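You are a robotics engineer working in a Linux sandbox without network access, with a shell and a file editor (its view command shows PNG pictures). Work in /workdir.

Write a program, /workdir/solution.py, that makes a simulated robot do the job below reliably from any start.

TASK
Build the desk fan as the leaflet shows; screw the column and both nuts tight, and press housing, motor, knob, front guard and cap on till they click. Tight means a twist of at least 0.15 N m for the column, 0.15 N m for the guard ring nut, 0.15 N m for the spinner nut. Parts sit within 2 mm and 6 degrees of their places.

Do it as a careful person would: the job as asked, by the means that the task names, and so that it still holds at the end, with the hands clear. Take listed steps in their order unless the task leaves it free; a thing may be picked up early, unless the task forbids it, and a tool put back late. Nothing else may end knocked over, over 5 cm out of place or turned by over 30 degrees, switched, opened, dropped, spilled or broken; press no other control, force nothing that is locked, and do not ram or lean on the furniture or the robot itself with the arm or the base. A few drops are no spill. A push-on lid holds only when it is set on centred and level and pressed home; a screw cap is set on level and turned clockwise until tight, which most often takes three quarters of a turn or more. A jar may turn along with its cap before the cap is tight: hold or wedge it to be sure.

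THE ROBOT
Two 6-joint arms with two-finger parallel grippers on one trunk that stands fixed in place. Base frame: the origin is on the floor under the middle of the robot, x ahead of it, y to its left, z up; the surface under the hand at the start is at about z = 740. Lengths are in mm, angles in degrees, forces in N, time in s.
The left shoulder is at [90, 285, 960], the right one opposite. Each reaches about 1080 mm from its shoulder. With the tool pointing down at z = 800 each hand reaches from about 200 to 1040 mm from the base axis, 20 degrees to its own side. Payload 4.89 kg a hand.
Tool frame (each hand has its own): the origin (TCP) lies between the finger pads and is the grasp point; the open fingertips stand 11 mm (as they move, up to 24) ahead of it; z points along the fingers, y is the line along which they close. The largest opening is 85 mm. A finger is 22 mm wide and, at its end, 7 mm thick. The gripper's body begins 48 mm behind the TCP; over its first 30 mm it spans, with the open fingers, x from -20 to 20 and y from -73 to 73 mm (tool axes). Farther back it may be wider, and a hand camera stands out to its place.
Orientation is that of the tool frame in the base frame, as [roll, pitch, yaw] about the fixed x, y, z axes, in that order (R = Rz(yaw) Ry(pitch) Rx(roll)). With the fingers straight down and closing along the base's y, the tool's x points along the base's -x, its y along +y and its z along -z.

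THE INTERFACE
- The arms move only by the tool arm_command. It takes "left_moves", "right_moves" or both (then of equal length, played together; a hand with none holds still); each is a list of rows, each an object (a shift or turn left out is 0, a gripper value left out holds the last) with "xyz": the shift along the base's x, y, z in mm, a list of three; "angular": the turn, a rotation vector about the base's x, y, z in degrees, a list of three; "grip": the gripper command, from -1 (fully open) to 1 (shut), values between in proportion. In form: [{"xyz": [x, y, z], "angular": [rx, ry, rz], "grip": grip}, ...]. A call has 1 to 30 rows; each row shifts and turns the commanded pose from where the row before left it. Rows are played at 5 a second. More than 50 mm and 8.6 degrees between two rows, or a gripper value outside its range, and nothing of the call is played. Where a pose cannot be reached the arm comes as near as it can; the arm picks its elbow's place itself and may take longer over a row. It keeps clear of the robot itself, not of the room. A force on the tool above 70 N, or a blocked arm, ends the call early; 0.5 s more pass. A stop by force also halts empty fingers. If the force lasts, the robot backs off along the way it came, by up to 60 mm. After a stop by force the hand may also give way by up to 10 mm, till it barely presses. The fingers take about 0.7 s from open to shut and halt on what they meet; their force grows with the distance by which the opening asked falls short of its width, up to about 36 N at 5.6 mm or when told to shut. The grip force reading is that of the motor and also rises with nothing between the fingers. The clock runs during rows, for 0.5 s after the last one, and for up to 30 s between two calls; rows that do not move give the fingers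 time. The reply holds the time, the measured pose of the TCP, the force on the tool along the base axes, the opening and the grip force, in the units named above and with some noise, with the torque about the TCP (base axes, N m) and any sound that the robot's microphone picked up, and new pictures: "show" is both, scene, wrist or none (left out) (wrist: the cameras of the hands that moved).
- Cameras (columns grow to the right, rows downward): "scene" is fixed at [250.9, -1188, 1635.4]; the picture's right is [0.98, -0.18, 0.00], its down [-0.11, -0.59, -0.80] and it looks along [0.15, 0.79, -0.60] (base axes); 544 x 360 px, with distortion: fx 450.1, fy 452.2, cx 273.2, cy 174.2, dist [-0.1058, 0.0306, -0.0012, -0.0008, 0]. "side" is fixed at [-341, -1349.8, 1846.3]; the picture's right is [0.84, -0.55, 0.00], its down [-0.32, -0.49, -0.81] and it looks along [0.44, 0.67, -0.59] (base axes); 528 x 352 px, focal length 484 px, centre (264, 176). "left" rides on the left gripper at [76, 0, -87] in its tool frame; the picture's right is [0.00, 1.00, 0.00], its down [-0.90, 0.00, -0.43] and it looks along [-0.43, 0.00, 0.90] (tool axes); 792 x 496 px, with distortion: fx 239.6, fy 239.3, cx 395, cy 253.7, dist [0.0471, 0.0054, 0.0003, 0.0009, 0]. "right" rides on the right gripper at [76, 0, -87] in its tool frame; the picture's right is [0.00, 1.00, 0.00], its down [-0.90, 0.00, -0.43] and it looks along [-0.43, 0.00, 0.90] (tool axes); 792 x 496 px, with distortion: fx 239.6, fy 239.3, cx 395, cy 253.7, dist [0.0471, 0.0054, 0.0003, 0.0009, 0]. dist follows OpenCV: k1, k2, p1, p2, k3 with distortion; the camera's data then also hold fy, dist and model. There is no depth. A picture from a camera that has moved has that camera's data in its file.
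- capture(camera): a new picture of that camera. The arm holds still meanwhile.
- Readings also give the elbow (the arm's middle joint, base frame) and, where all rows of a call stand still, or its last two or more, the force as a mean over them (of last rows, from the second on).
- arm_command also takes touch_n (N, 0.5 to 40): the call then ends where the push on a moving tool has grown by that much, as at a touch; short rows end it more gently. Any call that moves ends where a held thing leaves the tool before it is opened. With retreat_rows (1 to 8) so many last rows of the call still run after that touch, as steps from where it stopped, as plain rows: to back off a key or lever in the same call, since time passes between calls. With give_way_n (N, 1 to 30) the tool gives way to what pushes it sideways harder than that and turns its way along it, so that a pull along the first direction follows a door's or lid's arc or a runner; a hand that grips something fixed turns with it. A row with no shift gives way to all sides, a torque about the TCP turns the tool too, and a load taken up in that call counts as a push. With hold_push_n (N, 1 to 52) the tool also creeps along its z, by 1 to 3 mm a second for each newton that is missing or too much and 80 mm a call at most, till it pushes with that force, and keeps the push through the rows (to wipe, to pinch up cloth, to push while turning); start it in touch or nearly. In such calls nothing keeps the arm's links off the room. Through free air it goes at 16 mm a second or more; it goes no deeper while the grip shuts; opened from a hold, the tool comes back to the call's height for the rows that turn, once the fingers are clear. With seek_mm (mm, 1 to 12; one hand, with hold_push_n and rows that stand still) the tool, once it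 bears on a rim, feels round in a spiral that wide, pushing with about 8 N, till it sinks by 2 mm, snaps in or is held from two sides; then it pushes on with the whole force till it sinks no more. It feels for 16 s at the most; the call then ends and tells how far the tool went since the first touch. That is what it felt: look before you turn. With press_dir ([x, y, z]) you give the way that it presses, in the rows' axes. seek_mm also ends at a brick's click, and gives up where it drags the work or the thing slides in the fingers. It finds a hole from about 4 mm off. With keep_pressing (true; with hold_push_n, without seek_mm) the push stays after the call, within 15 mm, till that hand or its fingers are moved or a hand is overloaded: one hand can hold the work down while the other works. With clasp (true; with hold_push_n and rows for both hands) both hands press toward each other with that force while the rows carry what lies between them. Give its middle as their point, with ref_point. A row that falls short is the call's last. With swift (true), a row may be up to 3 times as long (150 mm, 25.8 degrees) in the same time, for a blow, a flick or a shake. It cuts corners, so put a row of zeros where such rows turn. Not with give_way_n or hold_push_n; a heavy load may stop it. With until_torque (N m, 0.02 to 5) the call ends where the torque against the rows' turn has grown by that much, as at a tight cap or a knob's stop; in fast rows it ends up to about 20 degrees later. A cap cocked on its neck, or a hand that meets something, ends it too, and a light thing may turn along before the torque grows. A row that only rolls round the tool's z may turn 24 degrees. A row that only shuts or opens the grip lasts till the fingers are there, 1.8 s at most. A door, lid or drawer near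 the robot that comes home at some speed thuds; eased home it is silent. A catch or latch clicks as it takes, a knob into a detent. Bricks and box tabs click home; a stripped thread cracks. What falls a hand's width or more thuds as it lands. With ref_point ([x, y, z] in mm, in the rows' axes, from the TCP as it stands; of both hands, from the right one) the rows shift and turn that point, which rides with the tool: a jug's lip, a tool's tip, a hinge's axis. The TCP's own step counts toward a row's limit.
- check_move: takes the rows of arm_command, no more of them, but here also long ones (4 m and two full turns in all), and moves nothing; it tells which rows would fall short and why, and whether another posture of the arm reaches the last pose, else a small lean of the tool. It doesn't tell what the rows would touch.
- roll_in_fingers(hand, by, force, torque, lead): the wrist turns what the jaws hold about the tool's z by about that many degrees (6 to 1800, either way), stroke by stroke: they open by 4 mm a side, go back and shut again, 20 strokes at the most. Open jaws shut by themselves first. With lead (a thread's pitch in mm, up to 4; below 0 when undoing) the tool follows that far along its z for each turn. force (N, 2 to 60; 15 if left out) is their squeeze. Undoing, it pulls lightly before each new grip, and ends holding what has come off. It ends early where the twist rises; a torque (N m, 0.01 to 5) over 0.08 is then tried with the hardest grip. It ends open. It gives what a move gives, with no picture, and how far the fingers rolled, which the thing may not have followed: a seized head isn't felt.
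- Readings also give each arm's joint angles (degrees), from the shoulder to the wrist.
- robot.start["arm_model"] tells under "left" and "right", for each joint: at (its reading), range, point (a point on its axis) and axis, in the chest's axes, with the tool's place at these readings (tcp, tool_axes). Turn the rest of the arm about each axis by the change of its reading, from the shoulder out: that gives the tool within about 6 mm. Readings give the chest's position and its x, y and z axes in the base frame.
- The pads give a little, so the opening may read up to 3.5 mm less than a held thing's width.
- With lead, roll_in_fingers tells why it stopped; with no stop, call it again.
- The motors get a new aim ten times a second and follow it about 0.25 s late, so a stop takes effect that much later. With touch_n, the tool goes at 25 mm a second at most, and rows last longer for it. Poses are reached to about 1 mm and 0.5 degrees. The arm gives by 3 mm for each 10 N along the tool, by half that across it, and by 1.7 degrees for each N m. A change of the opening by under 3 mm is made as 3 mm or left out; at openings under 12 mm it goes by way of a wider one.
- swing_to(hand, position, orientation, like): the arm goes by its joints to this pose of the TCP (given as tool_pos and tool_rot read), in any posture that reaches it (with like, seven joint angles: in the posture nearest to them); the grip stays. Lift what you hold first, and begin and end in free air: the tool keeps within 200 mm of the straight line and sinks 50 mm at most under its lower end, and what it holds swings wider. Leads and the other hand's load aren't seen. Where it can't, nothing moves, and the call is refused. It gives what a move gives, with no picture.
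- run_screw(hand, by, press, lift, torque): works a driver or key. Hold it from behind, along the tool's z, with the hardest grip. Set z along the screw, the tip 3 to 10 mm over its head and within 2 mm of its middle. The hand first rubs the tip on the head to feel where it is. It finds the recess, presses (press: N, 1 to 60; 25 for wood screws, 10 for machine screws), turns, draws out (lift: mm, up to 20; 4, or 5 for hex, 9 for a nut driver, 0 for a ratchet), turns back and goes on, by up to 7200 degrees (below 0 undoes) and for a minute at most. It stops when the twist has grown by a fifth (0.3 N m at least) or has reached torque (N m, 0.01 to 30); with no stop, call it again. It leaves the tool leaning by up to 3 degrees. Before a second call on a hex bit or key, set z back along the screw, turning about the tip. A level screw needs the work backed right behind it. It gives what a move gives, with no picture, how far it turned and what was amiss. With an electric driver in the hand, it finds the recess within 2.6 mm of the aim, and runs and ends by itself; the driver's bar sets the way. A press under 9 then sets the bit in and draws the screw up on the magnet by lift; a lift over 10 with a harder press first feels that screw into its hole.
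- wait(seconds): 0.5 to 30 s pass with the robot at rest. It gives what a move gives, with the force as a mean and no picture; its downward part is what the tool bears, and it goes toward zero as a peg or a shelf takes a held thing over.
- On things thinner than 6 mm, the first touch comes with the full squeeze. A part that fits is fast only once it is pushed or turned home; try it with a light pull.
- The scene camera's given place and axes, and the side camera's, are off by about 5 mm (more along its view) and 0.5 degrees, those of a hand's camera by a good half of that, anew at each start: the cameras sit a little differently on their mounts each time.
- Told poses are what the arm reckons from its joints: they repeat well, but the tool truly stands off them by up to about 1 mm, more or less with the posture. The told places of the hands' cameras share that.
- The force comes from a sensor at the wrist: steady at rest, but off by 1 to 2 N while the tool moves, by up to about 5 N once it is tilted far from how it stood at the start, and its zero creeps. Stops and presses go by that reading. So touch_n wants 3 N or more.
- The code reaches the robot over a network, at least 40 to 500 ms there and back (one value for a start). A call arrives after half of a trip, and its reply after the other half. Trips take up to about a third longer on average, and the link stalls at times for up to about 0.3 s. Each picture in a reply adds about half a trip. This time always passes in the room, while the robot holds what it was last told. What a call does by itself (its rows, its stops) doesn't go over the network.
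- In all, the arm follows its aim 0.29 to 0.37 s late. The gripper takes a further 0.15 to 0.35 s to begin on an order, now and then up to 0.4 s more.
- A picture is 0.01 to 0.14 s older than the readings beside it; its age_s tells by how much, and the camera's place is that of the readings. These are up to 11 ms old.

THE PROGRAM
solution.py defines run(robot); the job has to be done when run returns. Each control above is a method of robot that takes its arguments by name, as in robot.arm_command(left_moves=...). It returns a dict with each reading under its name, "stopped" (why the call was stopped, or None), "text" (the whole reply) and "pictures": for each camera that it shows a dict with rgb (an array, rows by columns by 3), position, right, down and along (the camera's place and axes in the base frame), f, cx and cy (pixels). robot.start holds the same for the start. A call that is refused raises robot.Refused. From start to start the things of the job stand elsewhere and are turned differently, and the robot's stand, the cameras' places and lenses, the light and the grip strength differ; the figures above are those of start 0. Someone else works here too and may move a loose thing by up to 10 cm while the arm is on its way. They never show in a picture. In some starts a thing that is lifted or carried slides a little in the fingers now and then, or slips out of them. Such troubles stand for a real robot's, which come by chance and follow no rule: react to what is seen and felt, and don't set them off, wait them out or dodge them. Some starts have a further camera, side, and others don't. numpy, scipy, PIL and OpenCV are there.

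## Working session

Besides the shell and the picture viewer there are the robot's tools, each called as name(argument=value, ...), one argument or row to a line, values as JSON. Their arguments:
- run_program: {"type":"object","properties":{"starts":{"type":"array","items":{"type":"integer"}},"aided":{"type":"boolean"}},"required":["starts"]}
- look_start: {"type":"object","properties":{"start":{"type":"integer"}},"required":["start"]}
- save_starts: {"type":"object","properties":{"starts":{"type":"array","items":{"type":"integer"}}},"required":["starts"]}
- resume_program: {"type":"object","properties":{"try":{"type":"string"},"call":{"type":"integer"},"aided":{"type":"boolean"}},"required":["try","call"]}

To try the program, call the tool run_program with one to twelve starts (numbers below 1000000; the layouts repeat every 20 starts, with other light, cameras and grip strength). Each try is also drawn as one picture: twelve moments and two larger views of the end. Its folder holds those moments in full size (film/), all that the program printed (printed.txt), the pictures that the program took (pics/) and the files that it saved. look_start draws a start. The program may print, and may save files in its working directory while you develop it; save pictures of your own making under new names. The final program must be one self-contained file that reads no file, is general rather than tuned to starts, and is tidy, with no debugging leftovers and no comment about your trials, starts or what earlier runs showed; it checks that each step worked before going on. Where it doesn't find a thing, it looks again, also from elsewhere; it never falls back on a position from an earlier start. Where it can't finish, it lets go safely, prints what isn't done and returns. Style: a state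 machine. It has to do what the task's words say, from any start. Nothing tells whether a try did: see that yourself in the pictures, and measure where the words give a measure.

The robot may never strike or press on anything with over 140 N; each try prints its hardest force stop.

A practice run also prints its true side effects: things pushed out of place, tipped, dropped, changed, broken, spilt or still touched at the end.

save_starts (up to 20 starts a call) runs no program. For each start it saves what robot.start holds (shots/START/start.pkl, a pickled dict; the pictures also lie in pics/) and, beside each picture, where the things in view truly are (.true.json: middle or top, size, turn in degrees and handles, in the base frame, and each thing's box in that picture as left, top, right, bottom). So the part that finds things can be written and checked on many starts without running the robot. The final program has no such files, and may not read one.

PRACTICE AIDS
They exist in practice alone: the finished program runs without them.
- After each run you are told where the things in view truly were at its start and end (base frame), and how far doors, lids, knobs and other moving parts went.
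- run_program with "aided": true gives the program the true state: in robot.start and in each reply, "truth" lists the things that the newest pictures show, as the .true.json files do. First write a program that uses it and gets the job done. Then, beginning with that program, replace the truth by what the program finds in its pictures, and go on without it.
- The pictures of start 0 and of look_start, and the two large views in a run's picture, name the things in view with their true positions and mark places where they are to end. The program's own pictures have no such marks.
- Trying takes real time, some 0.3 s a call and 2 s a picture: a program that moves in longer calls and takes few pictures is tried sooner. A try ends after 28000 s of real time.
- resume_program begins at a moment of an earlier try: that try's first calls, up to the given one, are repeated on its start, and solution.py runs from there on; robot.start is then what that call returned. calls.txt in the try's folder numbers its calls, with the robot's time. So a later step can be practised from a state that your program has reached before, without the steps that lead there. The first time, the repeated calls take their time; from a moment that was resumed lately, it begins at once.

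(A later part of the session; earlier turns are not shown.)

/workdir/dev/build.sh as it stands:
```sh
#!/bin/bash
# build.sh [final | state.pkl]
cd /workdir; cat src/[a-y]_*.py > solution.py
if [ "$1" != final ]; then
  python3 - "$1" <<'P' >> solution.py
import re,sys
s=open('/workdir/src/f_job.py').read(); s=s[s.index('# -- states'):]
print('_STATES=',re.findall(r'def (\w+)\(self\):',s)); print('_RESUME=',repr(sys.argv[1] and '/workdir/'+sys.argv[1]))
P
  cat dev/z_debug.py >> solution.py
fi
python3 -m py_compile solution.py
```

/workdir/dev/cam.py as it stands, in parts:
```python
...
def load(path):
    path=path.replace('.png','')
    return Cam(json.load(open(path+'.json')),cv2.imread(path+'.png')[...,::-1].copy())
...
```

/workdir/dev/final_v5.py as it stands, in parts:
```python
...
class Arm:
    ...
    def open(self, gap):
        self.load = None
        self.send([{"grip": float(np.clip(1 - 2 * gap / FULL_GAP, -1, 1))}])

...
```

run_program(
  starts=[5000,5713],
  aided=true,
)

```text
start 5000: the program ran to its end; ended at 1490 s after 808 calls; force stops 0; side effects: none; picture: runs/076_start5000/film.png
truly, at the start (base frame, mm): desk fan base middle [450.0, -33.0, 769.0], turned -89.0 degrees; ballast weight middle [339.0, -62.0, 751.0], turned 157.0 degrees; ballast weight middle [302.0, 280.0, 751.0], turned 162.0 degrees; battery pack middle [628.0, 326.0, 751.0], turned -106.0 degrees; speed switch middle [350.0, 250.0, 759.0], turned -135.0 degrees; base cover middle [432.0, 127.0, 755.0], turned 163.0 degrees; rear guard middle [502.0, 337.0, 760.0], turned -94.0 degrees; propeller middle [522.0, -201.0, 752.0], turned 94.0 degrees; column middle [327.0, 384.0, 754.0], turned 167.0 degrees; speed knob middle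 [560.0, 62.0, 747.0], turned -107.0 degrees; motor housing middle [370.0, -206.0, 770.0], turned -90.0 degrees; desk fan motor middle [281.0, -158.0, 754.0], turned 111.0 degrees; guard ring nut middle [343.0, -291.0, 746.0], turned -89.0 degrees; spinner nut middle [303.0, -401.0, 749.0], turned -116.0 degrees; front guard middle [510.0, -405.0, 767.0], turned -61.0 degrees; hub cap middle [582.0, -58.0, 747.0], turned -85.0 degrees
truly, at the end (base frame, mm): desk fan base middle [453.0, -38.0, 769.0], turned -80.0 degrees; ballast weight middle [448.0, -7.0, 755.0], turned 100.0 degrees; ballast weight middle [459.0, -70.0, 755.0], turned -79.0 degrees; battery pack middle [486.0, -32.0, 755.0], turned 100.0 degrees; speed switch middle [418.0, -45.0, 763.0], turned 10.0 degrees; base cover middle [454.0, -38.0, 769.0], turned -79.0 degrees; rear guard middle [453.0, -39.0, 904.0], turned -135.0 degrees; propeller middle [451.0, -37.0, 924.0], turned 98.0 degrees; column middle [453.0, -38.0, 817.0], turned -102.0 degrees; speed knob middle [418.0, -45.0, 782.0], turned -156.0 degrees; motor housing middle [453.0, -38.0, 869.0], turned -69.0 degrees; desk fan motor middle [453.0, -38.0, 910.0], turned -67.0 degrees; guard ring nut middle [453.0, -38.0, 893.0], turned -81.0 degrees; spinner nut middle [453.0, -38.0, 945.0], turned -128.0 degrees; front guard middle [453.0, -39.0, 945.0], turned -13.0 degrees; hub cap middle [453.0, -39.0, 970.0], turned -96.0 degrees
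column turn_on(4, 0.24)True +1; guard  turn_on(10, 0.13)False -1; guard  turn_on(10, 0.13)True +7; guard  turn_on(4, 0.24)True +1; guard  turn_on(4, 0.24)True +3; guard  release -1; spinne before release -1; inspect: the hub cap is not where it was
the fan is built

start 5713: the program ran to its end; ended at 1170 s after 676 calls; force stops 0; side effects: none; picture: runs/076_start5713/film.png
truly, at the start (base frame, mm): desk fan base middle [653.0, 106.0, 769.0], turned -158.0 degrees; ballast weight middle [645.0, 453.0, 751.0], turned 120.0 degrees; ballast weight middle [798.0, 435.0, 751.0], turned 118.0 degrees; battery pack middle [738.0, -110.0, 751.0], turned -19.0 degrees; speed switch middle [598.0, 218.0, 759.0], turned -43.0 degrees; base cover middle [843.0, 139.0, 755.0], turned 104.0 degrees; rear guard middle [786.0, 313.0, 760.0], turned -88.0 degrees; propeller middle [835.0, -223.0, 752.0], turned -86.0 degrees; column middle [579.0, 372.0, 773.0], turned -100.0 degrees; speed knob middle [836.0, -41.0, 747.0], turned -56.0 degrees; motor housing middle [622.0, -38.0, 770.0], turned -87.0 degrees; desk fan motor middle [662.0, -244.0, 778.0], turned -91.0 degrees; guard ring nut middle [720.0, -254.0, 746.0], turned -8.0 degrees; spinner nut middle [661.0, -430.0, 749.0], turned -78.0 degrees; front guard middle [798.0, -381.0, 767.0], turned -92.0 degrees; hub cap middle [842.0, -103.0, 747.0], turned -100.0 degrees
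truly, at the end (base frame, mm): desk fan base middle [657.0, 109.0, 769.0], turned -154.0 degrees; ballast weight middle [628.0, 95.0, 755.0], turned -154.0 degrees; ballast weight middle [686.0, 124.0, 755.0], turned -154.0 degrees; battery pack middle [671.0, 80.0, 755.0], turned -154.0 degrees; speed switch middle [641.0, 142.0, 763.0], turned 26.0 degrees; base cover middle [657.0, 109.0, 769.0], turned -154.0 degrees; rear guard middle [657.0, 109.0, 904.0], turned -98.0 degrees; propeller middle [659.0, 109.0, 924.0], turned -75.0 degrees; column middle [657.0, 109.0, 817.0], turned -141.0 degrees; speed knob middle [641.0, 142.0, 782.0], turned -74.0 degrees; motor housing middle [657.0, 109.0, 869.0], turned -77.0 degrees; desk fan motor middle [657.0, 109.0, 910.0], turned -64.0 degrees; guard ring nut middle [657.0, 109.0, 893.0], turned 10.0 degrees; spinner nut middle [657.0, 109.0, 945.0], turned -79.0 degrees; front guard middle [657.0, 109.0, 945.0], turned -46.0 degrees; hub cap middle [657.0, 109.0, 970.0], turned -85.0 degrees
column turn_on(4, 0.24)True +1; column release -1; guard  turn_on(10, 0.13)True +4; guard  turn_on(4, 0.24)True +1; guard  turn_on(4, 0.24)True +1; spinne turn_on(10, 0.13)False -1; spinne turn_on(4, 0.24)True -1; the fan is built
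```

```bash
cd /workdir && cp dev/final_v5.py solution.py
```

```text
(no output)
```

```bash
cd /workdir && dev/build.sh final && cmp solution.py dev/final_v5.py && grep -n -i "truth\|pickle\|open(\"\|debug\|trial \|start [0-9]" solution.py | head; grep -n "^import\|^from" solution.py
```

```text
1750:        seat, trial = self.fan.pose.place(step.seat(step.home).at), copy(self)
1760:        trial = copy(self)
6:from copy import copy
7:from dataclasses import dataclass, replace
8:from functools import lru_cache
9:from itertools import chain, islice, product
11:import cv2
12:import numpy as np
13:from scipy.ndimage import maximum_filter1d
14:from scipy.spatial.transform import Rotation
```

run_program(
  starts=[6001,6103,6206,6309,6410,6512,6614,6715,6817,6918],
  aided=false,
)

```text
start 6001: the program ran to its end; ended at 1355 s after 632 calls; force stops 0; side effects: none; picture: runs/077_start6001/film.png
truly, at the start (base frame, mm): desk fan base middle [701.0, 28.0, 769.0], turned -95.0 degrees; ballast weight middle [764.0, -129.0, 751.0], turned 37.0 degrees; ballast weight middle [642.0, 143.0, 751.0], turned 68.0 degrees; battery pack middle [678.0, 192.0, 751.0], turned 8.0 degrees; speed switch middle [901.0, 126.0, 759.0], turned -167.0 degrees; base cover middle [803.0, 183.0, 755.0], turned -94.0 degrees; rear guard middle [843.0, 384.0, 760.0], turned -101.0 degrees; propeller middle [870.0, -145.0, 752.0], turned 180.0 degrees; column middle [637.0, 376.0, 773.0], turned -112.0 degrees; speed knob middle [915.0, 58.0, 747.0], turned -88.0 degrees; motor housing middle [675.0, -122.0, 770.0], turned -69.0 degrees; desk fan motor middle [598.0, -94.0, 778.0], turned -62.0 degrees; guard ring nut middle [604.0, -258.0, 746.0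], turned -97.0 degrees; spinner nut middle [641.0, -328.0, 749.0], turned -133.0 degrees; front guard middle [782.0, -297.0, 767.0], turned -87.0 degrees; hub cap middle [902.0, -31.0, 747.0], turned -93.0 degrees
truly, at the end (base frame, mm): desk fan base middle [706.0, 28.0, 769.0], turned -88.0 degrees; ballast weight middle [706.0, -4.0, 755.0], turned -89.0 degrees; ballast weight middle [705.0, 60.0, 755.0], turned 91.0 degrees; battery pack middle [739.0, 29.0, 755.0], turned -88.0 degrees; speed switch middle [670.0, 28.0, 763.0], turned 2.0 degrees; base cover middle [705.0, 28.0, 769.0], turned -89.0 degrees; rear guard middle [706.0, 29.0, 904.0], turned -152.0 degrees; propeller middle [704.0, 27.0, 924.0], turned 169.0 degrees; column middle [706.0, 28.0, 817.0], turned -159.0 degrees; speed knob middle [670.0, 28.0, 782.0], turned -155.0 degrees; motor housing middle [706.0, 28.0, 869.0], turned -66.0 degrees; desk fan motor middle [706.0, 28.0, 910.0], turned -58.0 degrees; guard ring nut middle [706.0, 28.0, 893.0], turned -100.0 degrees; spinner nut middle [706.0, 28.0, 945.0], turned -161.0 degrees; front guard middle [706.0, 29.0, 945.0], turned -64.0 degrees; hub cap middle [706.0, 29.0, 970.0], turned -62.0 degrees
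insert: the rear guard does not go into its seat
the fan is built

start 6103: the program ran to its end; ended at 1386 s after 657 calls; force stops 0; side effects: none; picture: runs/077_start6103/film.png
truly, at the start (base frame, mm): desk fan base middle [549.0, 34.0, 769.0], turned -14.0 degrees; ballast weight middle [491.0, 219.0, 751.0], turned -168.0 degrees; ballast weight middle [635.0, 438.0, 751.0], turned 157.0 degrees; battery pack middle [678.0, 324.0, 751.0], turned -150.0 degrees; speed switch middle [542.0, 235.0, 759.0], turned -21.0 degrees; base cover middle [724.0, 126.0, 755.0], turned 175.0 degrees; rear guard middle [795.0, 337.0, 760.0], turned -94.0 degrees; propeller middle [743.0, -171.0, 752.0], turned -31.0 degrees; column middle [495.0, 374.0, 754.0], turned 150.0 degrees; speed knob middle [768.0, -14.0, 747.0], turned -102.0 degrees; motor housing middle [566.0, -141.0, 770.0], turned -84.0 degrees; desk fan motor middle [482.0, -163.0, 778.0], turned -53.0 degrees; guard ring nut middle [489.0, -327.0, 746.0], turned -151.0 degrees; spinner nut middle [518.0, -421.0, 749.0], turned -117.0 degrees; front guard middle [718.0, -402.0, 767.0], turned -117.0 degrees; hub cap middle [699.0, 18.0, 747.0], turned -94.0 degrees
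truly, at the end (base frame, mm): desk fan base middle [553.0, 36.0, 769.0], turned -16.0 degrees; ballast weight middle [584.0, 27.0, 755.0], turned 164.0 degrees; ballast weight middle [523.0, 45.0, 755.0], turned -16.0 degrees; battery pack middle [562.0, 68.0, 755.0], turned 163.0 degrees; speed switch middle [543.0, 2.0, 764.0], turned 164.0 degrees; base cover middle [554.0, 36.0, 769.0], turned -21.0 degrees; rear guard middle [553.0, 37.0, 904.0], turned -126.0 degrees; propeller middle [554.0, 38.0, 924.0], turned -23.0 degrees; column middle [553.0, 36.0, 817.0], turned -11.0 degrees; speed knob middle [542.0, 2.0, 782.0], turned -51.0 degrees; motor housing middle [553.0, 36.0, 869.0], turned -72.0 degrees; desk fan motor middle [553.0, 36.0, 910.0], turned -44.0 degrees; guard ring nut middle [553.0, 36.0, 893.0], turned -137.0 degrees; spinner nut middle [553.0, 36.0, 945.0], turned -122.0 degrees; front guard middle [553.0, 37.0, 945.0], turned -75.0 degrees; hub cap middle [553.0, 37.0, 970.0], turned -113.0 degrees
inspect: the base cover is not where it was
the fan is built

start 6206: the program ran to its end; ended at 1264 s after 607 calls; force stops 0; side effects: none; picture: runs/077_start6206/film.png
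truly, at the start (base frame, mm): desk fan base middle [718.0, -30.0, 769.0], turned -86.0 degrees; ballast weight middle [573.0, -5.0, 751.0], turned 53.0 degrees; ballast weight middle [643.0, 144.0, 751.0], turned 36.0 degrees; battery pack middle [666.0, 69.0, 751.0], turned -4.0 degrees; speed switch middle [636.0, 301.0, 759.0], turned -144.0 degrees; base cover middle [813.0, 152.0, 755.0], turned -71.0 degrees; rear guard middle [818.0, 344.0, 760.0], turned -86.0 degrees; propeller middle [816.0, -213.0, 752.0], turned 98.0 degrees; column middle [626.0, 235.0, 773.0], turned -50.0 degrees; speed knob middle [866.0, -12.0, 747.0], turned -53.0 degrees; motor housing middle [598.0, -82.0, 770.0], turned -108.0 degrees; desk fan motor middle [576.0, -218.0, 754.0], turned -69.0 degrees; guard ring nut middle [650.0, -258.0, 746.0], turned -115.0 degrees; spinner nut middle [653.0, -362.0, 749.0], turned -68.0 degrees; front guard middle [834.0, -391.0, 767.0], turned -95.0 degrees; hub cap middle [836.0, -100.0, 747.0], turned -68.0 degrees
truly, at the end (base frame, mm): desk fan base middle [723.0, -29.0, 769.0], turned -88.0 degrees; ballast weight middle [724.0, -62.0, 755.0], turned -88.0 degrees; ballast weight middle [722.0, 2.0, 755.0], turned 92.0 degrees; battery pack middle [756.0, -28.0, 755.0], turned -88.0 degrees; base cover middle [723.0, -30.0, 769.0], turned -88.0 degrees; rear guard middle [722.0, -29.0, 904.0], turned -124.0 degrees; propeller middle [721.0, -29.0, 924.0], turned 92.0 degrees; column middle [723.0, -29.0, 817.0], turned -102.0 degrees; speed knob middle [686.0, -31.0, 782.0], turned -6.0 degrees; motor housing middle [723.0, -29.0, 869.0], turned -109.0 degrees; desk fan motor middle [723.0, -29.0, 910.0], turned 110.0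 degrees; guard ring nut middle [723.0, -29.0, 893.0], turned -106.0 degrees; spinner nut middle [723.0, -29.0, 945.0], turned -81.0 degrees; front guard middle [722.0, -29.0, 945.0], turned -65.0 degrees; hub cap middle [722.0, -29.0, 970.0], turned -23.0 degrees
carry: the motor slipped out of the fingers
the fan is built

start 6309: the program ran to its end; ended at 1321 s after 597 calls; force stops 0; side effects: none; picture: runs/077_start6309/film.png
truly, at the start (base frame, mm): desk fan base middle [580.0, 12.0, 769.0], turned 155.0 degrees; ballast weight middle [722.0, -59.0, 751.0], turned 14.0 degrees; ballast weight middle [753.0, 2.0, 751.0], turned -90.0 degrees; battery pack middle [640.0, 176.0, 751.0], turned -145.0 degrees; speed switch middle [690.0, 336.0, 759.0], turned 14.0 degrees; base cover middle [828.0, 127.0, 755.0], turned 66.0 degrees; rear guard middle [895.0, 345.0, 760.0], turned -73.0 degrees; propeller middle [850.0, -177.0, 752.0], turned 10.0 degrees; column middle [755.0, 371.0, 754.0], turned -110.0 degrees; speed knob middle [895.0, -16.0, 747.0], turned -155.0 degrees; motor housing middle [628.0, -131.0, 770.0], turned -93.0 degrees; desk fan motor middle [654.0, -228.0, 754.0], turned -151.0 degrees; guard ring nut middle [625.0, -310.0, 746.0], turned -83.0 degrees; spinner nut middle [578.0, -248.0, 749.0], turned -44.0 degrees; front guard middle [861.0, -372.0, 767.0], turned -66.0 degrees; hub cap middle [881.0, -73.0, 747.0], turned 96.0 degrees
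truly, at the end (base frame, mm): desk fan base middle [585.0, 9.0, 769.0], turned 157.0 degrees; ballast weight middle [614.0, -4.0, 755.0], turned -23.0 degrees; ballast weight middle [556.0, 22.0, 755.0], turned -23.0 degrees; battery pack middle [572.0, -21.0, 755.0], turned -23.0 degrees; speed switch middle [599.0, 43.0, 763.0], turned 67.0 degrees; base cover middle [585.0, 10.0, 769.0], turned 157.0 degrees; rear guard middle [585.0, 10.0, 904.0], turned -110.0 degrees; propeller middle [585.0, 11.0, 924.0], turned 10.0 degrees; column middle [585.0, 9.0, 817.0], turned 115.0 degrees; speed knob middle [599.0, 43.0, 782.0], turned -175.0 degrees; motor housing middle [585.0, 9.0, 869.0], turned -85.0 degrees; desk fan motor middle [585.0, 9.0, 910.0], turned 135.0 degrees; guard ring nut middle [585.0, 9.0, 893.0], turned -62.0 degrees; spinner nut middle [585.0, 9.0, 945.0], turned -79.0 degrees; front guard middle [585.0, 10.0, 945.0], turned -33.0 degrees; hub cap middle [585.0, 10.0, 970.0], turned 99.0 degrees
the fan is built

start 6410: the program ran to its end; ended at 1225 s after 589 calls; force stops 0; side effects: none; picture: runs/077_start6410/film.png
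truly, at the start (base frame, mm): desk fan base middle [699.0, -8.0, 769.0], turned -88.0 degrees; ballast weight middle [587.0, 56.0, 751.0], turned -63.0 degrees; ballast weight middle [685.0, 455.0, 751.0], turned 62.0 degrees; battery pack middle [545.0, 131.0, 751.0], turned -72.0 degrees; speed switch middle [594.0, 385.0, 759.0], turned -135.0 degrees; base cover middle [738.0, 151.0, 755.0], turned -75.0 degrees; rear guard middle [765.0, 320.0, 760.0], turned -90.0 degrees; propeller middle [807.0, -169.0, 752.0], turned -104.0 degrees; column middle [616.0, 316.0, 754.0], turned -171.0 degrees; speed knob middle [850.0, 13.0, 747.0], turned -62.0 degrees; motor housing middle [628.0, -175.0, 770.0], turned -137.0 degrees; desk fan motor middle [701.0, -128.0, 778.0], turned -67.0 degrees; guard ring nut middle [609.0, -295.0, 746.0], turned -180.0 degrees; spinner nut middle [592.0, -371.0, 749.0], turned -76.0 degrees; front guard middle [808.0, -373.0, 767.0], turned -53.0 degrees; hub cap middle [841.0, -50.0, 747.0], turned -85.0 degrees
truly, at the end (base frame, mm): desk fan base middle [702.0, -6.0, 769.0], turned -85.0 degrees; ballast weight middle [704.0, -38.0, 755.0], turned 95.0 degrees; ballast weight middle [699.0, 26.0, 755.0], turned -85.0 degrees; battery pack middle [735.0, -3.0, 755.0], turned -85.0 degrees; speed switch middle [666.0, -9.0, 763.0], turned 5.0 degrees; base cover middle [702.0, -6.0, 769.0], turned -85.0 degrees; rear guard middle [701.0, -6.0, 904.0], turned -123.0 degrees; propeller middle [703.0, -7.0, 924.0], turned -108.0 degrees; column middle [702.0, -6.0, 817.0], turned -144.0 degrees; speed knob middle [666.0, -9.0, 782.0], turned -57.0 degrees; motor housing middle [702.0, -6.0, 869.0], turned -119.0 degrees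; desk fan motor middle [702.0, -6.0, 910.0], turned -49.0 degrees; guard ring nut middle [702.0, -6.0, 893.0], turned 177.0 degrees; spinner nut middle [702.0, -6.0, 945.0], turned -92.0 degrees; front guard middle [701.0, -6.0, 945.0], turned -23.0 degrees; hub cap middle [701.0, -6.0, 970.0], turned -50.0 degrees
the fan is built

start 6512: the program ran to its end; ended at 1173 s after 570 calls; force stops 0; side effects: none; picture: runs/077_start6512/film.png
truly, at the start (base frame, mm): desk fan base middle [598.0, 48.0, 769.0], turned -3.0 degrees; ballast weight middle [570.0, 209.0, 751.0], turned 95.0 degrees; ballast weight middle [517.0, 308.0, 751.0], turned -73.0 degrees; battery pack middle [621.0, 343.0, 751.0], turned -75.0 degrees; speed switch middle [494.0, 79.0, 759.0], turned 150.0 degrees; base cover middle [762.0, 143.0, 755.0], turned -168.0 degrees; rear guard middle [758.0, 357.0, 760.0], turned -103.0 degrees; propeller middle [702.0, -192.0, 752.0], turned 138.0 degrees; column middle [513.0, 376.0, 773.0], turned -111.0 degrees; speed knob middle [693.0, -1.0, 747.0], turned -102.0 degrees; motor housing middle [538.0, -150.0, 770.0], turned 95.0 degrees; desk fan motor middle [534.0, -255.0, 778.0], turned -109.0 degrees; guard ring nut middle [540.0, -337.0, 746.0], turned -74.0 degrees; spinner nut middle [459.0, -270.0, 749.0], turned -99.0 degrees; front guard middle [761.0, -381.0, 767.0], turned -107.0 degrees; hub cap middle [786.0, -62.0, 747.0], turned 60.0 degrees
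truly, at the end (base frame, mm): desk fan base middle [599.0, 54.0, 769.0], turned 1.0 degrees; ballast weight middle [630.0, 55.0, 755.0], turned 1.0 degrees; ballast weight middle [567.0, 53.0, 755.0], turned 1.0 degrees; battery pack middle [598.0, 87.0, 755.0], turned 2.0 degrees; speed switch middle [600.0, 18.0, 763.0], turned 1.0 degrees; base cover middle [598.0, 54.0, 769.0], turned 1.0 degrees; rear guard middle [598.0, 55.0, 904.0], turned -130.0 degrees; propeller middle [597.0, 53.0, 924.0], turned 146.0 degrees; column middle [599.0, 54.0, 817.0], turned -161.0 degrees; speed knob middle [600.0, 18.0, 782.0], turned -25.0 degrees; motor housing middle [599.0, 54.0, 869.0], turned 109.0 degrees; desk fan motor middle [599.0, 54.0, 910.0], turned -86.0 degrees; guard ring nut middle [599.0, 54.0, 893.0], turned -71.0 degrees; spinner nut middle [599.0, 54.0, 945.0], turned -114.0 degrees; front guard middle [598.0, 55.0, 945.0], turned -70.0 degrees; hub cap middle [598.0, 55.0, 970.0], turned 67.0 degrees
verify: the speed switch does not show in its seat
pick: the fingers did not close on the motor housing
the fan is built

start 6614: the program ran to its end; ended at 1222 s after 581 calls; force stops 0; side effects: none; picture: runs/077_start6614/film.png
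truly, at the start (base frame, mm): desk fan base middle [615.0, -38.0, 769.0], turned -90.0 degrees; ballast weight middle [541.0, 136.0, 751.0], turned 119.0 degrees; ballast weight middle [472.0, 358.0, 751.0], turned 160.0 degrees; battery pack middle [484.0, 74.0, 751.0], turned 31.0 degrees; speed switch middle [629.0, 253.0, 759.0], turned -134.0 degrees; base cover middle [667.0, 135.0, 755.0], turned 156.0 degrees; rear guard middle [750.0, 331.0, 760.0], turned -86.0 degrees; propeller middle [672.0, -187.0, 752.0], turned -14.0 degrees; column middle [603.0, 309.0, 754.0], turned -175.0 degrees; speed knob middle [804.0, 61.0, 747.0], turned -39.0 degrees; motor housing middle [479.0, -79.0, 770.0], turned -76.0 degrees; desk fan motor middle [468.0, -159.0, 778.0], turned -121.0 degrees; guard ring nut middle [515.0, -234.0, 746.0], turned -86.0 degrees; spinner nut middle [546.0, -411.0, 749.0], turned -125.0 degrees; front guard middle [746.0, -359.0, 767.0], turned -82.0 degrees; hub cap middle [719.0, 8.0, 747.0], turned -81.0 degrees
truly, at the end (base frame, mm): desk fan base middle [620.0, -36.0, 769.0], turned -85.0 degrees; ballast weight middle [617.0, -5.0, 755.0], turned 95.0 degrees; ballast weight middle [623.0, -68.0, 755.0], turned -85.0 degrees; battery pack middle [653.0, -33.0, 755.0], turned -86.0 degrees; speed switch middle [584.0, -39.0, 763.0], turned 5.0 degrees; base cover middle [620.0, -36.0, 769.0], turned -84.0 degrees; rear guard middle [621.0, -36.0, 904.0], turned -115.0 degrees; propeller middle [621.0, -35.0, 924.0], turned -20.0 degrees; column middle [620.0, -36.0, 817.0], turned -156.0 degrees; speed knob middle [584.0, -39.0, 782.0], turned 11.0 degrees; motor housing middle [620.0, -36.0, 869.0], turned -75.0 degrees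; desk fan motor middle [620.0, -36.0, 910.0], turned -107.0 degrees; guard ring nut middle [620.0, -36.0, 893.0], turned -81.0 degrees; spinner nut middle [620.0, -36.0, 945.0], turned -117.0 degrees; front guard middle [621.0, -36.0, 945.0], turned -56.0 degrees; hub cap middle [621.0, -36.0, 970.0], turned -120.0 degrees
the fan is built

start 6715: the program ran to its end; ended at 1248 s after 628 calls; force stops 0; side effects: none; picture: runs/077_start6715/film.png
truly, at the start (base frame, mm): desk fan base middle [407.0, -36.0, 769.0], turned -92.0 degrees; ballast weight middle [284.0, 75.0, 751.0], turned 154.0 degrees; ballast weight middle [405.0, 75.0, 751.0], turned -11.0 degrees; battery pack middle [349.0, 214.0, 751.0], turned 177.0 degrees; speed switch middle [274.0, 362.0, 759.0], turned -110.0 degrees; base cover middle [524.0, 123.0, 755.0], turned -171.0 degrees; rear guard middle [577.0, 323.0, 760.0], turned -87.0 degrees; propeller middle [537.0, -196.0, 752.0], turned 119.0 degrees; column middle [387.0, 303.0, 754.0], turned -160.0 degrees; speed knob middle [517.0, 13.0, 747.0], turned -139.0 degrees; motor housing middle [279.0, -123.0, 770.0], turned -75.0 degrees; desk fan motor middle [347.0, -208.0, 778.0], turned -124.0 degrees; guard ring nut middle [333.0, -290.0, 746.0], turned -95.0 degrees; spinner nut middle [309.0, -355.0, 749.0], turned -83.0 degrees; front guard middle [491.0, -398.0, 767.0], turned -81.0 degrees; hub cap middle [572.0, -70.0, 747.0], turned -93.0 degrees
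truly, at the end (base frame, mm): desk fan base middle [410.0, -37.0, 769.0], turned -93.0 degrees; ballast weight middle [408.0, -68.0, 755.0], turned -94.0 degrees; ballast weight middle [413.0, -5.0, 755.0], turned -93.0 degrees; battery pack middle [444.0, -39.0, 755.0], turned 87.0 degrees; speed switch middle [374.0, -35.0, 763.0], turned -3.0 degrees; base cover middle [410.0, -36.0, 769.0], turned -94.0 degrees; rear guard middle [411.0, -37.0, 904.0], turned -135.0 degrees; propeller middle [409.0, -37.0, 924.0], turned 127.0 degrees; column middle [410.0, -37.0, 817.0], turned -98.0 degrees; speed knob middle [374.0, -35.0, 782.0], turned -82.0 degrees; motor housing middle [410.0, -37.0, 869.0], turned -80.0 degrees; desk fan motor middle [410.0, -37.0, 910.0], turned -101.0 degrees; guard ring nut middle [410.0, -37.0, 893.0], turned -67.0 degrees; spinner nut middle [410.0, -37.0, 945.0], turned -92.0 degrees; front guard middle [411.0, -37.0, 945.0], turned -40.0 degrees; hub cap middle [411.0, -37.0, 970.0], turned -86.0 degrees
the fan is built

start 6817: the program ran to its end; ended at 1446 s after 641 calls; force stops 0; side effects: none; picture: runs/077_start6817/film.png
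truly, at the start (base frame, mm): desk fan base middle [675.0, -11.0, 769.0], turned -77.0 degrees; ballast weight middle [532.0, -22.0, 751.0], turned 90.0 degrees; ballast weight middle [532.0, 199.0, 751.0], turned -69.0 degrees; battery pack middle [544.0, 362.0, 751.0], turned 47.0 degrees; speed switch middle [630.0, 301.0, 759.0], turned -152.0 degrees; base cover middle [741.0, 159.0, 755.0], turned -91.0 degrees; rear guard middle [826.0, 354.0, 760.0], turned -66.0 degrees; propeller middle [721.0, -178.0, 752.0], turned -30.0 degrees; column middle [606.0, 358.0, 773.0], turned -53.0 degrees; speed knob middle [780.0, 38.0, 747.0], turned 114.0 degrees; motor housing middle [540.0, -98.0, 770.0], turned -113.0 degrees; desk fan motor middle [591.0, -232.0, 754.0], turned 138.0 degrees; guard ring nut middle [551.0, -331.0, 746.0], turned -83.0 degrees; spinner nut middle [601.0, -407.0, 749.0], turned -114.0 degrees; front guard middle [765.0, -364.0, 767.0], turned -91.0 degrees; hub cap middle [861.0, -25.0, 747.0], turned -80.0 degrees
truly, at the end (base frame, mm): desk fan base middle [637.0, 73.0, 769.0], turned -77.0 degrees; ballast weight middle [644.0, 42.0, 755.0], turned -77.0 degrees; ballast weight middle [629.0, 104.0, 755.0], turned -77.0 degrees; battery pack middle [669.0, 81.0, 755.0], turned -77.0 degrees; speed switch middle [602.0, 65.0, 763.0], turned 13.0 degrees; base cover middle [637.0, 73.0, 769.0], turned -78.0 degrees; rear guard middle [636.0, 72.0, 904.0], turned -77.0 degrees; propeller middle [638.0, 74.0, 924.0], turned -19.0 degrees; column middle [637.0, 73.0, 817.0], turned -104.0 degrees; speed knob middle [602.0, 65.0, 782.0], turned 112.0 degrees; motor housing middle [637.0, 73.0, 869.0], turned -104.0 degrees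; desk fan motor middle [637.0, 73.0, 910.0], turned -112.0 degrees; guard ring nut middle [637.0, 73.0, 893.0], turned -55.0 degrees; spinner nut middle [637.0, 73.0, 945.0], turned -109.0 degrees; front guard middle [636.0, 72.0, 945.0], turned -48.0 degrees; hub cap middle [636.0, 72.0, 970.0], turned -68.0 degrees
set_up: the fan's base is not where it was
insert: the rear guard does not go into its seat
the fan is built

start 6918: the program ran to its end; ended at 1583 s after 683 calls; force stops 0; side effects: none; picture: runs/077_start6918/film.png
truly, at the start (base frame, mm): desk fan base middle [542.0, 57.0, 769.0], turned -47.0 degrees; ballast weight middle [545.0, 201.0, 751.0], turned -77.0 degrees; ballast weight middle [579.0, 261.0, 751.0], turned 21.0 degrees; battery pack middle [524.0, 267.0, 751.0], turned 179.0 degrees; speed switch middle [603.0, 457.0, 759.0], turned 26.0 degrees; base cover middle [725.0, 129.0, 755.0], turned -85.0 degrees; rear guard middle [731.0, 321.0, 760.0], turned 5.0 degrees; propeller middle [704.0, -156.0, 752.0], turned 101.0 degrees; column middle [550.0, 388.0, 754.0], turned 81.0 degrees; speed knob middle [712.0, -28.0, 747.0], turned -101.0 degrees; motor housing middle [536.0, -90.0, 770.0], turned 178.0 degrees; desk fan motor middle [572.0, -222.0, 754.0], turned -84.0 degrees; guard ring nut middle [481.0, -246.0, 746.0], turned -76.0 degrees; spinner nut middle [550.0, -324.0, 749.0], turned 171.0 degrees; front guard middle [754.0, -369.0, 767.0], turned -78.0 degrees; hub cap middle [784.0, -23.0, 747.0], turned -169.0 degrees
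truly, at the end (base frame, mm): desk fan base middle [549.0, 58.0, 769.0], turned -40.0 degrees; ballast weight middle [525.0, 78.0, 755.0], turned -40.0 degrees; ballast weight middle [573.0, 38.0, 755.0], turned -40.0 degrees; battery pack middle [570.0, 84.0, 755.0], turned 141.0 degrees; speed switch middle [526.0, 30.0, 763.0], turned -130.0 degrees; base cover middle [549.0, 58.0, 769.0], turned -40.0 degrees; rear guard middle [549.0, 57.0, 904.0], turned -26.0 degrees; propeller middle [547.0, 59.0, 924.0], turned 92.0 degrees; column middle [549.0, 58.0, 817.0], turned -159.0 degrees; speed knob middle [526.0, 30.0, 782.0], turned -68.0 degrees; motor housing middle [549.0, 58.0, 869.0], turned -169.0 degrees; desk fan motor middle [549.0, 58.0, 910.0], turned 98.0 degrees; guard ring nut middle [549.0, 58.0, 893.0], turned -77.0 degrees; spinner nut middle [549.0, 58.0, 945.0], turned 160.0 degrees; front guard middle [549.0, 57.0, 945.0], turned -37.0 degrees; hub cap middle [549.0, 57.0, 970.0], turned -158.0 degrees
carry: the propeller slipped out of the fingers
the fan is built
```

```bash
cd /workdir && awk '{d=$2-p; p=$2; if (d>6.5 && d<7.4) printf "%s(%.0fs) ", $1, $2}' runs/077_start6103/calls.txt; echo; grep -n wait runs/077_start6103/calls.txt; ls runs/077_start6103/film; cat > solution.py <<'P'
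def run(robot):
    pass
P
```

```text
45(98s) 84(194s) 132(289s) 157(332s) 175(366s) 176(372s) 195(408s) 220(472s) 227(490s) 288(629s) 320(696s) 327(714s) 333(730s) 449(960s) 457(980s) 464(999s) 507(1076s) 508(1082s) 534(1131s) 541(1149s) 548(1167s) 556(1187s) 563(1205s) 569(1221s) 576(1239s) 625(1330s) 
203:203 429.9 s wait
00_0s.png
01_33s.png
02_98s.png
03_154s.png
04_219s.png
05_340s.png
06_472s.png
07_722s.png
08_845s.png
09_990s.png
10_1223s.png
11_1386s.png
```

```bash
cd /workdir && awk 'NR>=310 && NR<=365{d=$2-p; printf "%s:%.1f ", $1, d} {p=$2}' runs/077_start6103/calls.txt
```

```text
310:1.1 311:1.3 312:1.2 313:1.2 314:1.3 315:2.2 316:1.6 317:4.2 318:1.3 319:1.6 320:6.8 321:1.5 322:1.4 323:1.5 324:1.4 325:4.0 326:1.6 327:6.9 328:1.4 329:1.5 330:1.4 331:4.0 332:1.5 333:6.8 334:1.4 335:1.5 336:1.4 337:1.4 338:4.1 339:1.4 340:4.7 341:1.5 342:2.8 343:1.6 344:1.4 345:1.4 346:1.1 347:1.6 348:1.1 349:1.2 350:1.4 351:1.5 352:1.4 353:1.5 354:1.4 355:1.5 356:1.0 357:5.1 358:1.4 359:5.7 360:1.0 361:2.1 362:1.0 363:1.6 364:2.1 365:2.3 
```

resume_program(
  try="077_start6103",
  call=312,
  aided=true,
)

```text
start 6103: the program ran to its end; ended at 675 s after 0 calls; force stops 0; side effects: df column is still touched; picture: runs/078_start6103/film.png
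truly, at the start (base frame, mm): desk fan base middle [549.0, 34.0, 769.0], turned -14.0 degrees; ballast weight middle [491.0, 219.0, 751.0], turned -168.0 degrees; ballast weight middle [635.0, 438.0, 751.0], turned 157.0 degrees; battery pack middle [678.0, 324.0, 751.0], turned -150.0 degrees; speed switch middle [542.0, 235.0, 759.0], turned -21.0 degrees; base cover middle [724.0, 126.0, 755.0], turned 175.0 degrees; rear guard middle [795.0, 337.0, 760.0], turned -94.0 degrees; propeller middle [743.0, -171.0, 752.0], turned -31.0 degrees; column middle [495.0, 374.0, 754.0], turned 150.0 degrees; speed knob middle [768.0, -14.0, 747.0], turned -102.0 degrees; motor housing middle [566.0, -141.0, 770.0], turned -84.0 degrees; desk fan motor middle [482.0, -163.0, 778.0], turned -53.0 degrees; guard ring nut middle [489.0, -327.0, 746.0], turned -151.0 degrees; spinner nut middle [518.0, -421.0, 749.0], turned -117.0 degrees; front guard middle [718.0, -402.0, 767.0], turned -117.0 degrees; hub cap middle [699.0, 18.0, 747.0], turned -94.0 degrees
truly, at the end (base frame, mm): desk fan base middle [550.0, 37.0, 769.0], turned -15.0 degrees; ballast weight middle [581.0, 29.0, 755.0], turned 166.0 degrees; ballast weight middle [519.0, 45.0, 755.0], turned -15.0 degrees; battery pack middle [558.0, 69.0, 755.0], turned 165.0 degrees; speed switch middle [540.0, 3.0, 764.0], turned 165.0 degrees; base cover middle [551.0, 37.0, 769.0], turned -19.0 degrees; rear guard middle [795.0, 337.0, 760.0], turned -94.0 degrees; propeller middle [743.0, -171.0, 752.0], turned -31.0 degrees; column middle [550.0, 38.0, 836.0], turned 6.0 degrees; speed knob middle [540.0, 3.0, 782.0], turned -50.0 degrees; motor housing middle [566.0, -141.0, 770.0], turned -84.0 degrees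; desk fan motor middle [482.0, -163.0, 778.0], turned -53.0 degrees; guard ring nut middle [489.0, -327.0, 746.0], turned -151.0 degrees; spinner nut middle [518.0, -421.0, 749.0], turned -117.0 degrees; front guard middle [718.0, -402.0, 767.0], turned -117.0 degrees; hub cap middle [662.0, 239.0, 747.0], turned -94.0 degrees
```

```bash
cd /workdir && cp dev/final_v5.py solution.py && awk 'NR>=228 && NR<=300{d=$2-p; printf "%s:%.1f ", $1, d} {p=$2}' runs/077_start6103/calls.txt; echo; python3 - <<'P'
from PIL import Image, ImageDraw
import glob,os,json
import numpy as np
fs=sorted(glob.glob('runs/077_start6103/pics/*.png'),key=lambda f:int(os.path.basename(f).split('_')[0]))
for f in fs:
    n=int(os.path.basename(f).split('_')[0])
    if 255<n<365:
        j=json.load(open(f[:-3]+'json')); print(os.path.basename(f)[:-4],[round(v) for v in j['position']],end='; ')
P
```

```text
228:2.4 229:1.9 230:1.0 231:1.4 232:1.2 233:1.3 234:1.2 235:3.5 236:1.2 237:1.4 238:1.7 239:1.0 240:5.4 241:1.6 242:5.9 243:1.1 244:3.1 245:1.0 246:2.0 247:1.3 248:2.0 249:1.6 250:1.1 251:3.0 252:1.6 253:1.1 254:1.3 255:1.2 256:1.3 257:1.2 258:2.0 259:2.0 260:1.5 261:1.4 262:1.8 263:1.5 264:1.9 265:1.0 266:6.1 267:1.6 268:5.8 269:1.1 270:2.8 271:1.0 272:3.1 273:1.0 274:2.9 275:1.0 276:2.8 277:1.0 278:9.3 279:1.8 280:5.7 281:1.3 282:2.8 283:2.1 284:5.5 285:2.0 286:1.5 287:1.4 288:6.7 289:1.0 290:4.6 291:1.1 292:2.8 293:1.0 294:3.0 295:1.1 296:2.8 297:1.0 298:2.9 299:1.0 300:4.8 
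258_left [551, 38, 910]; 262_left [775, 105, 906]; 266_left [849, 120, 872]; 270_left [475, 36, 921]; 280_left [552, 37, 929]; 284_right [553, 37, 927]; 287_right [767, -16, 898]; 292_right [693, -16, 853]; 295_right [494, -58, 900]; 308_right [553, 36, 932]; 312_left [560, 308, 935]; 314_left [454, 292, 936]; 316_left [403, 384, 935]; 319_left [472, 464, 936]; 321_left [572, 426, 935]; 336_left [537, 94, 954]; 338_left [434, 119, 954]; 340_left [422, 224, 954]; 342_left [516, 272, 954]; 345_left [594, 199, 954]; 348_left [552, 37, 934]; 350_left [504, 180, 940]; 354_left [579, 190, 887]; 356_left [629, 35, 950]; 
```

```bash
cd /workdir && dev/build.sh final && cmp solution.py dev/final_v5.py && echo same && wc -l solution.py && ls src dev | head -80
```

```text
same
2437 solution.py
dev:
build.sh
c.py
cam.py
cams.py
catch.py
cov.py
cov2.py
cs.py
ctx.sh
e1.py
e10.py
e11.py
e12.py
e13.py
e14.py
e15.py
e16.py
e17.py
e18.py
e19.py
e2.py
e20.py
e21.py
e22.py
e23.py
e24.py
e25.py
e26.py
e3.py
e4.py
e5.py
e6.py
e7.py
e8.py
e9.py
ed.py
final_v1.py
final_v2.py
final_v3.py
final_v4.py
final_v5.py
fp.py
fv.py
h_drops.py
h_inj.py
h_lean.py
h_rg.py
h_seat.py
h_stop.py
h_stuck.py
h_tight.py
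h_tw.py
h_yaw.py
hollow.py
hs.py
ih.py
ih2.py
inj.sh
kd.py
kin.py
lay.py
lg.sh
lib0.py
lib1.py
lib2.py
lt.py
m2.py
meas.py
mk.py
mos.py
oe.py
oe2.py
oe3.py
oe4.py
oe5.py
off.py
p.py
p207.py
p207b.py
```

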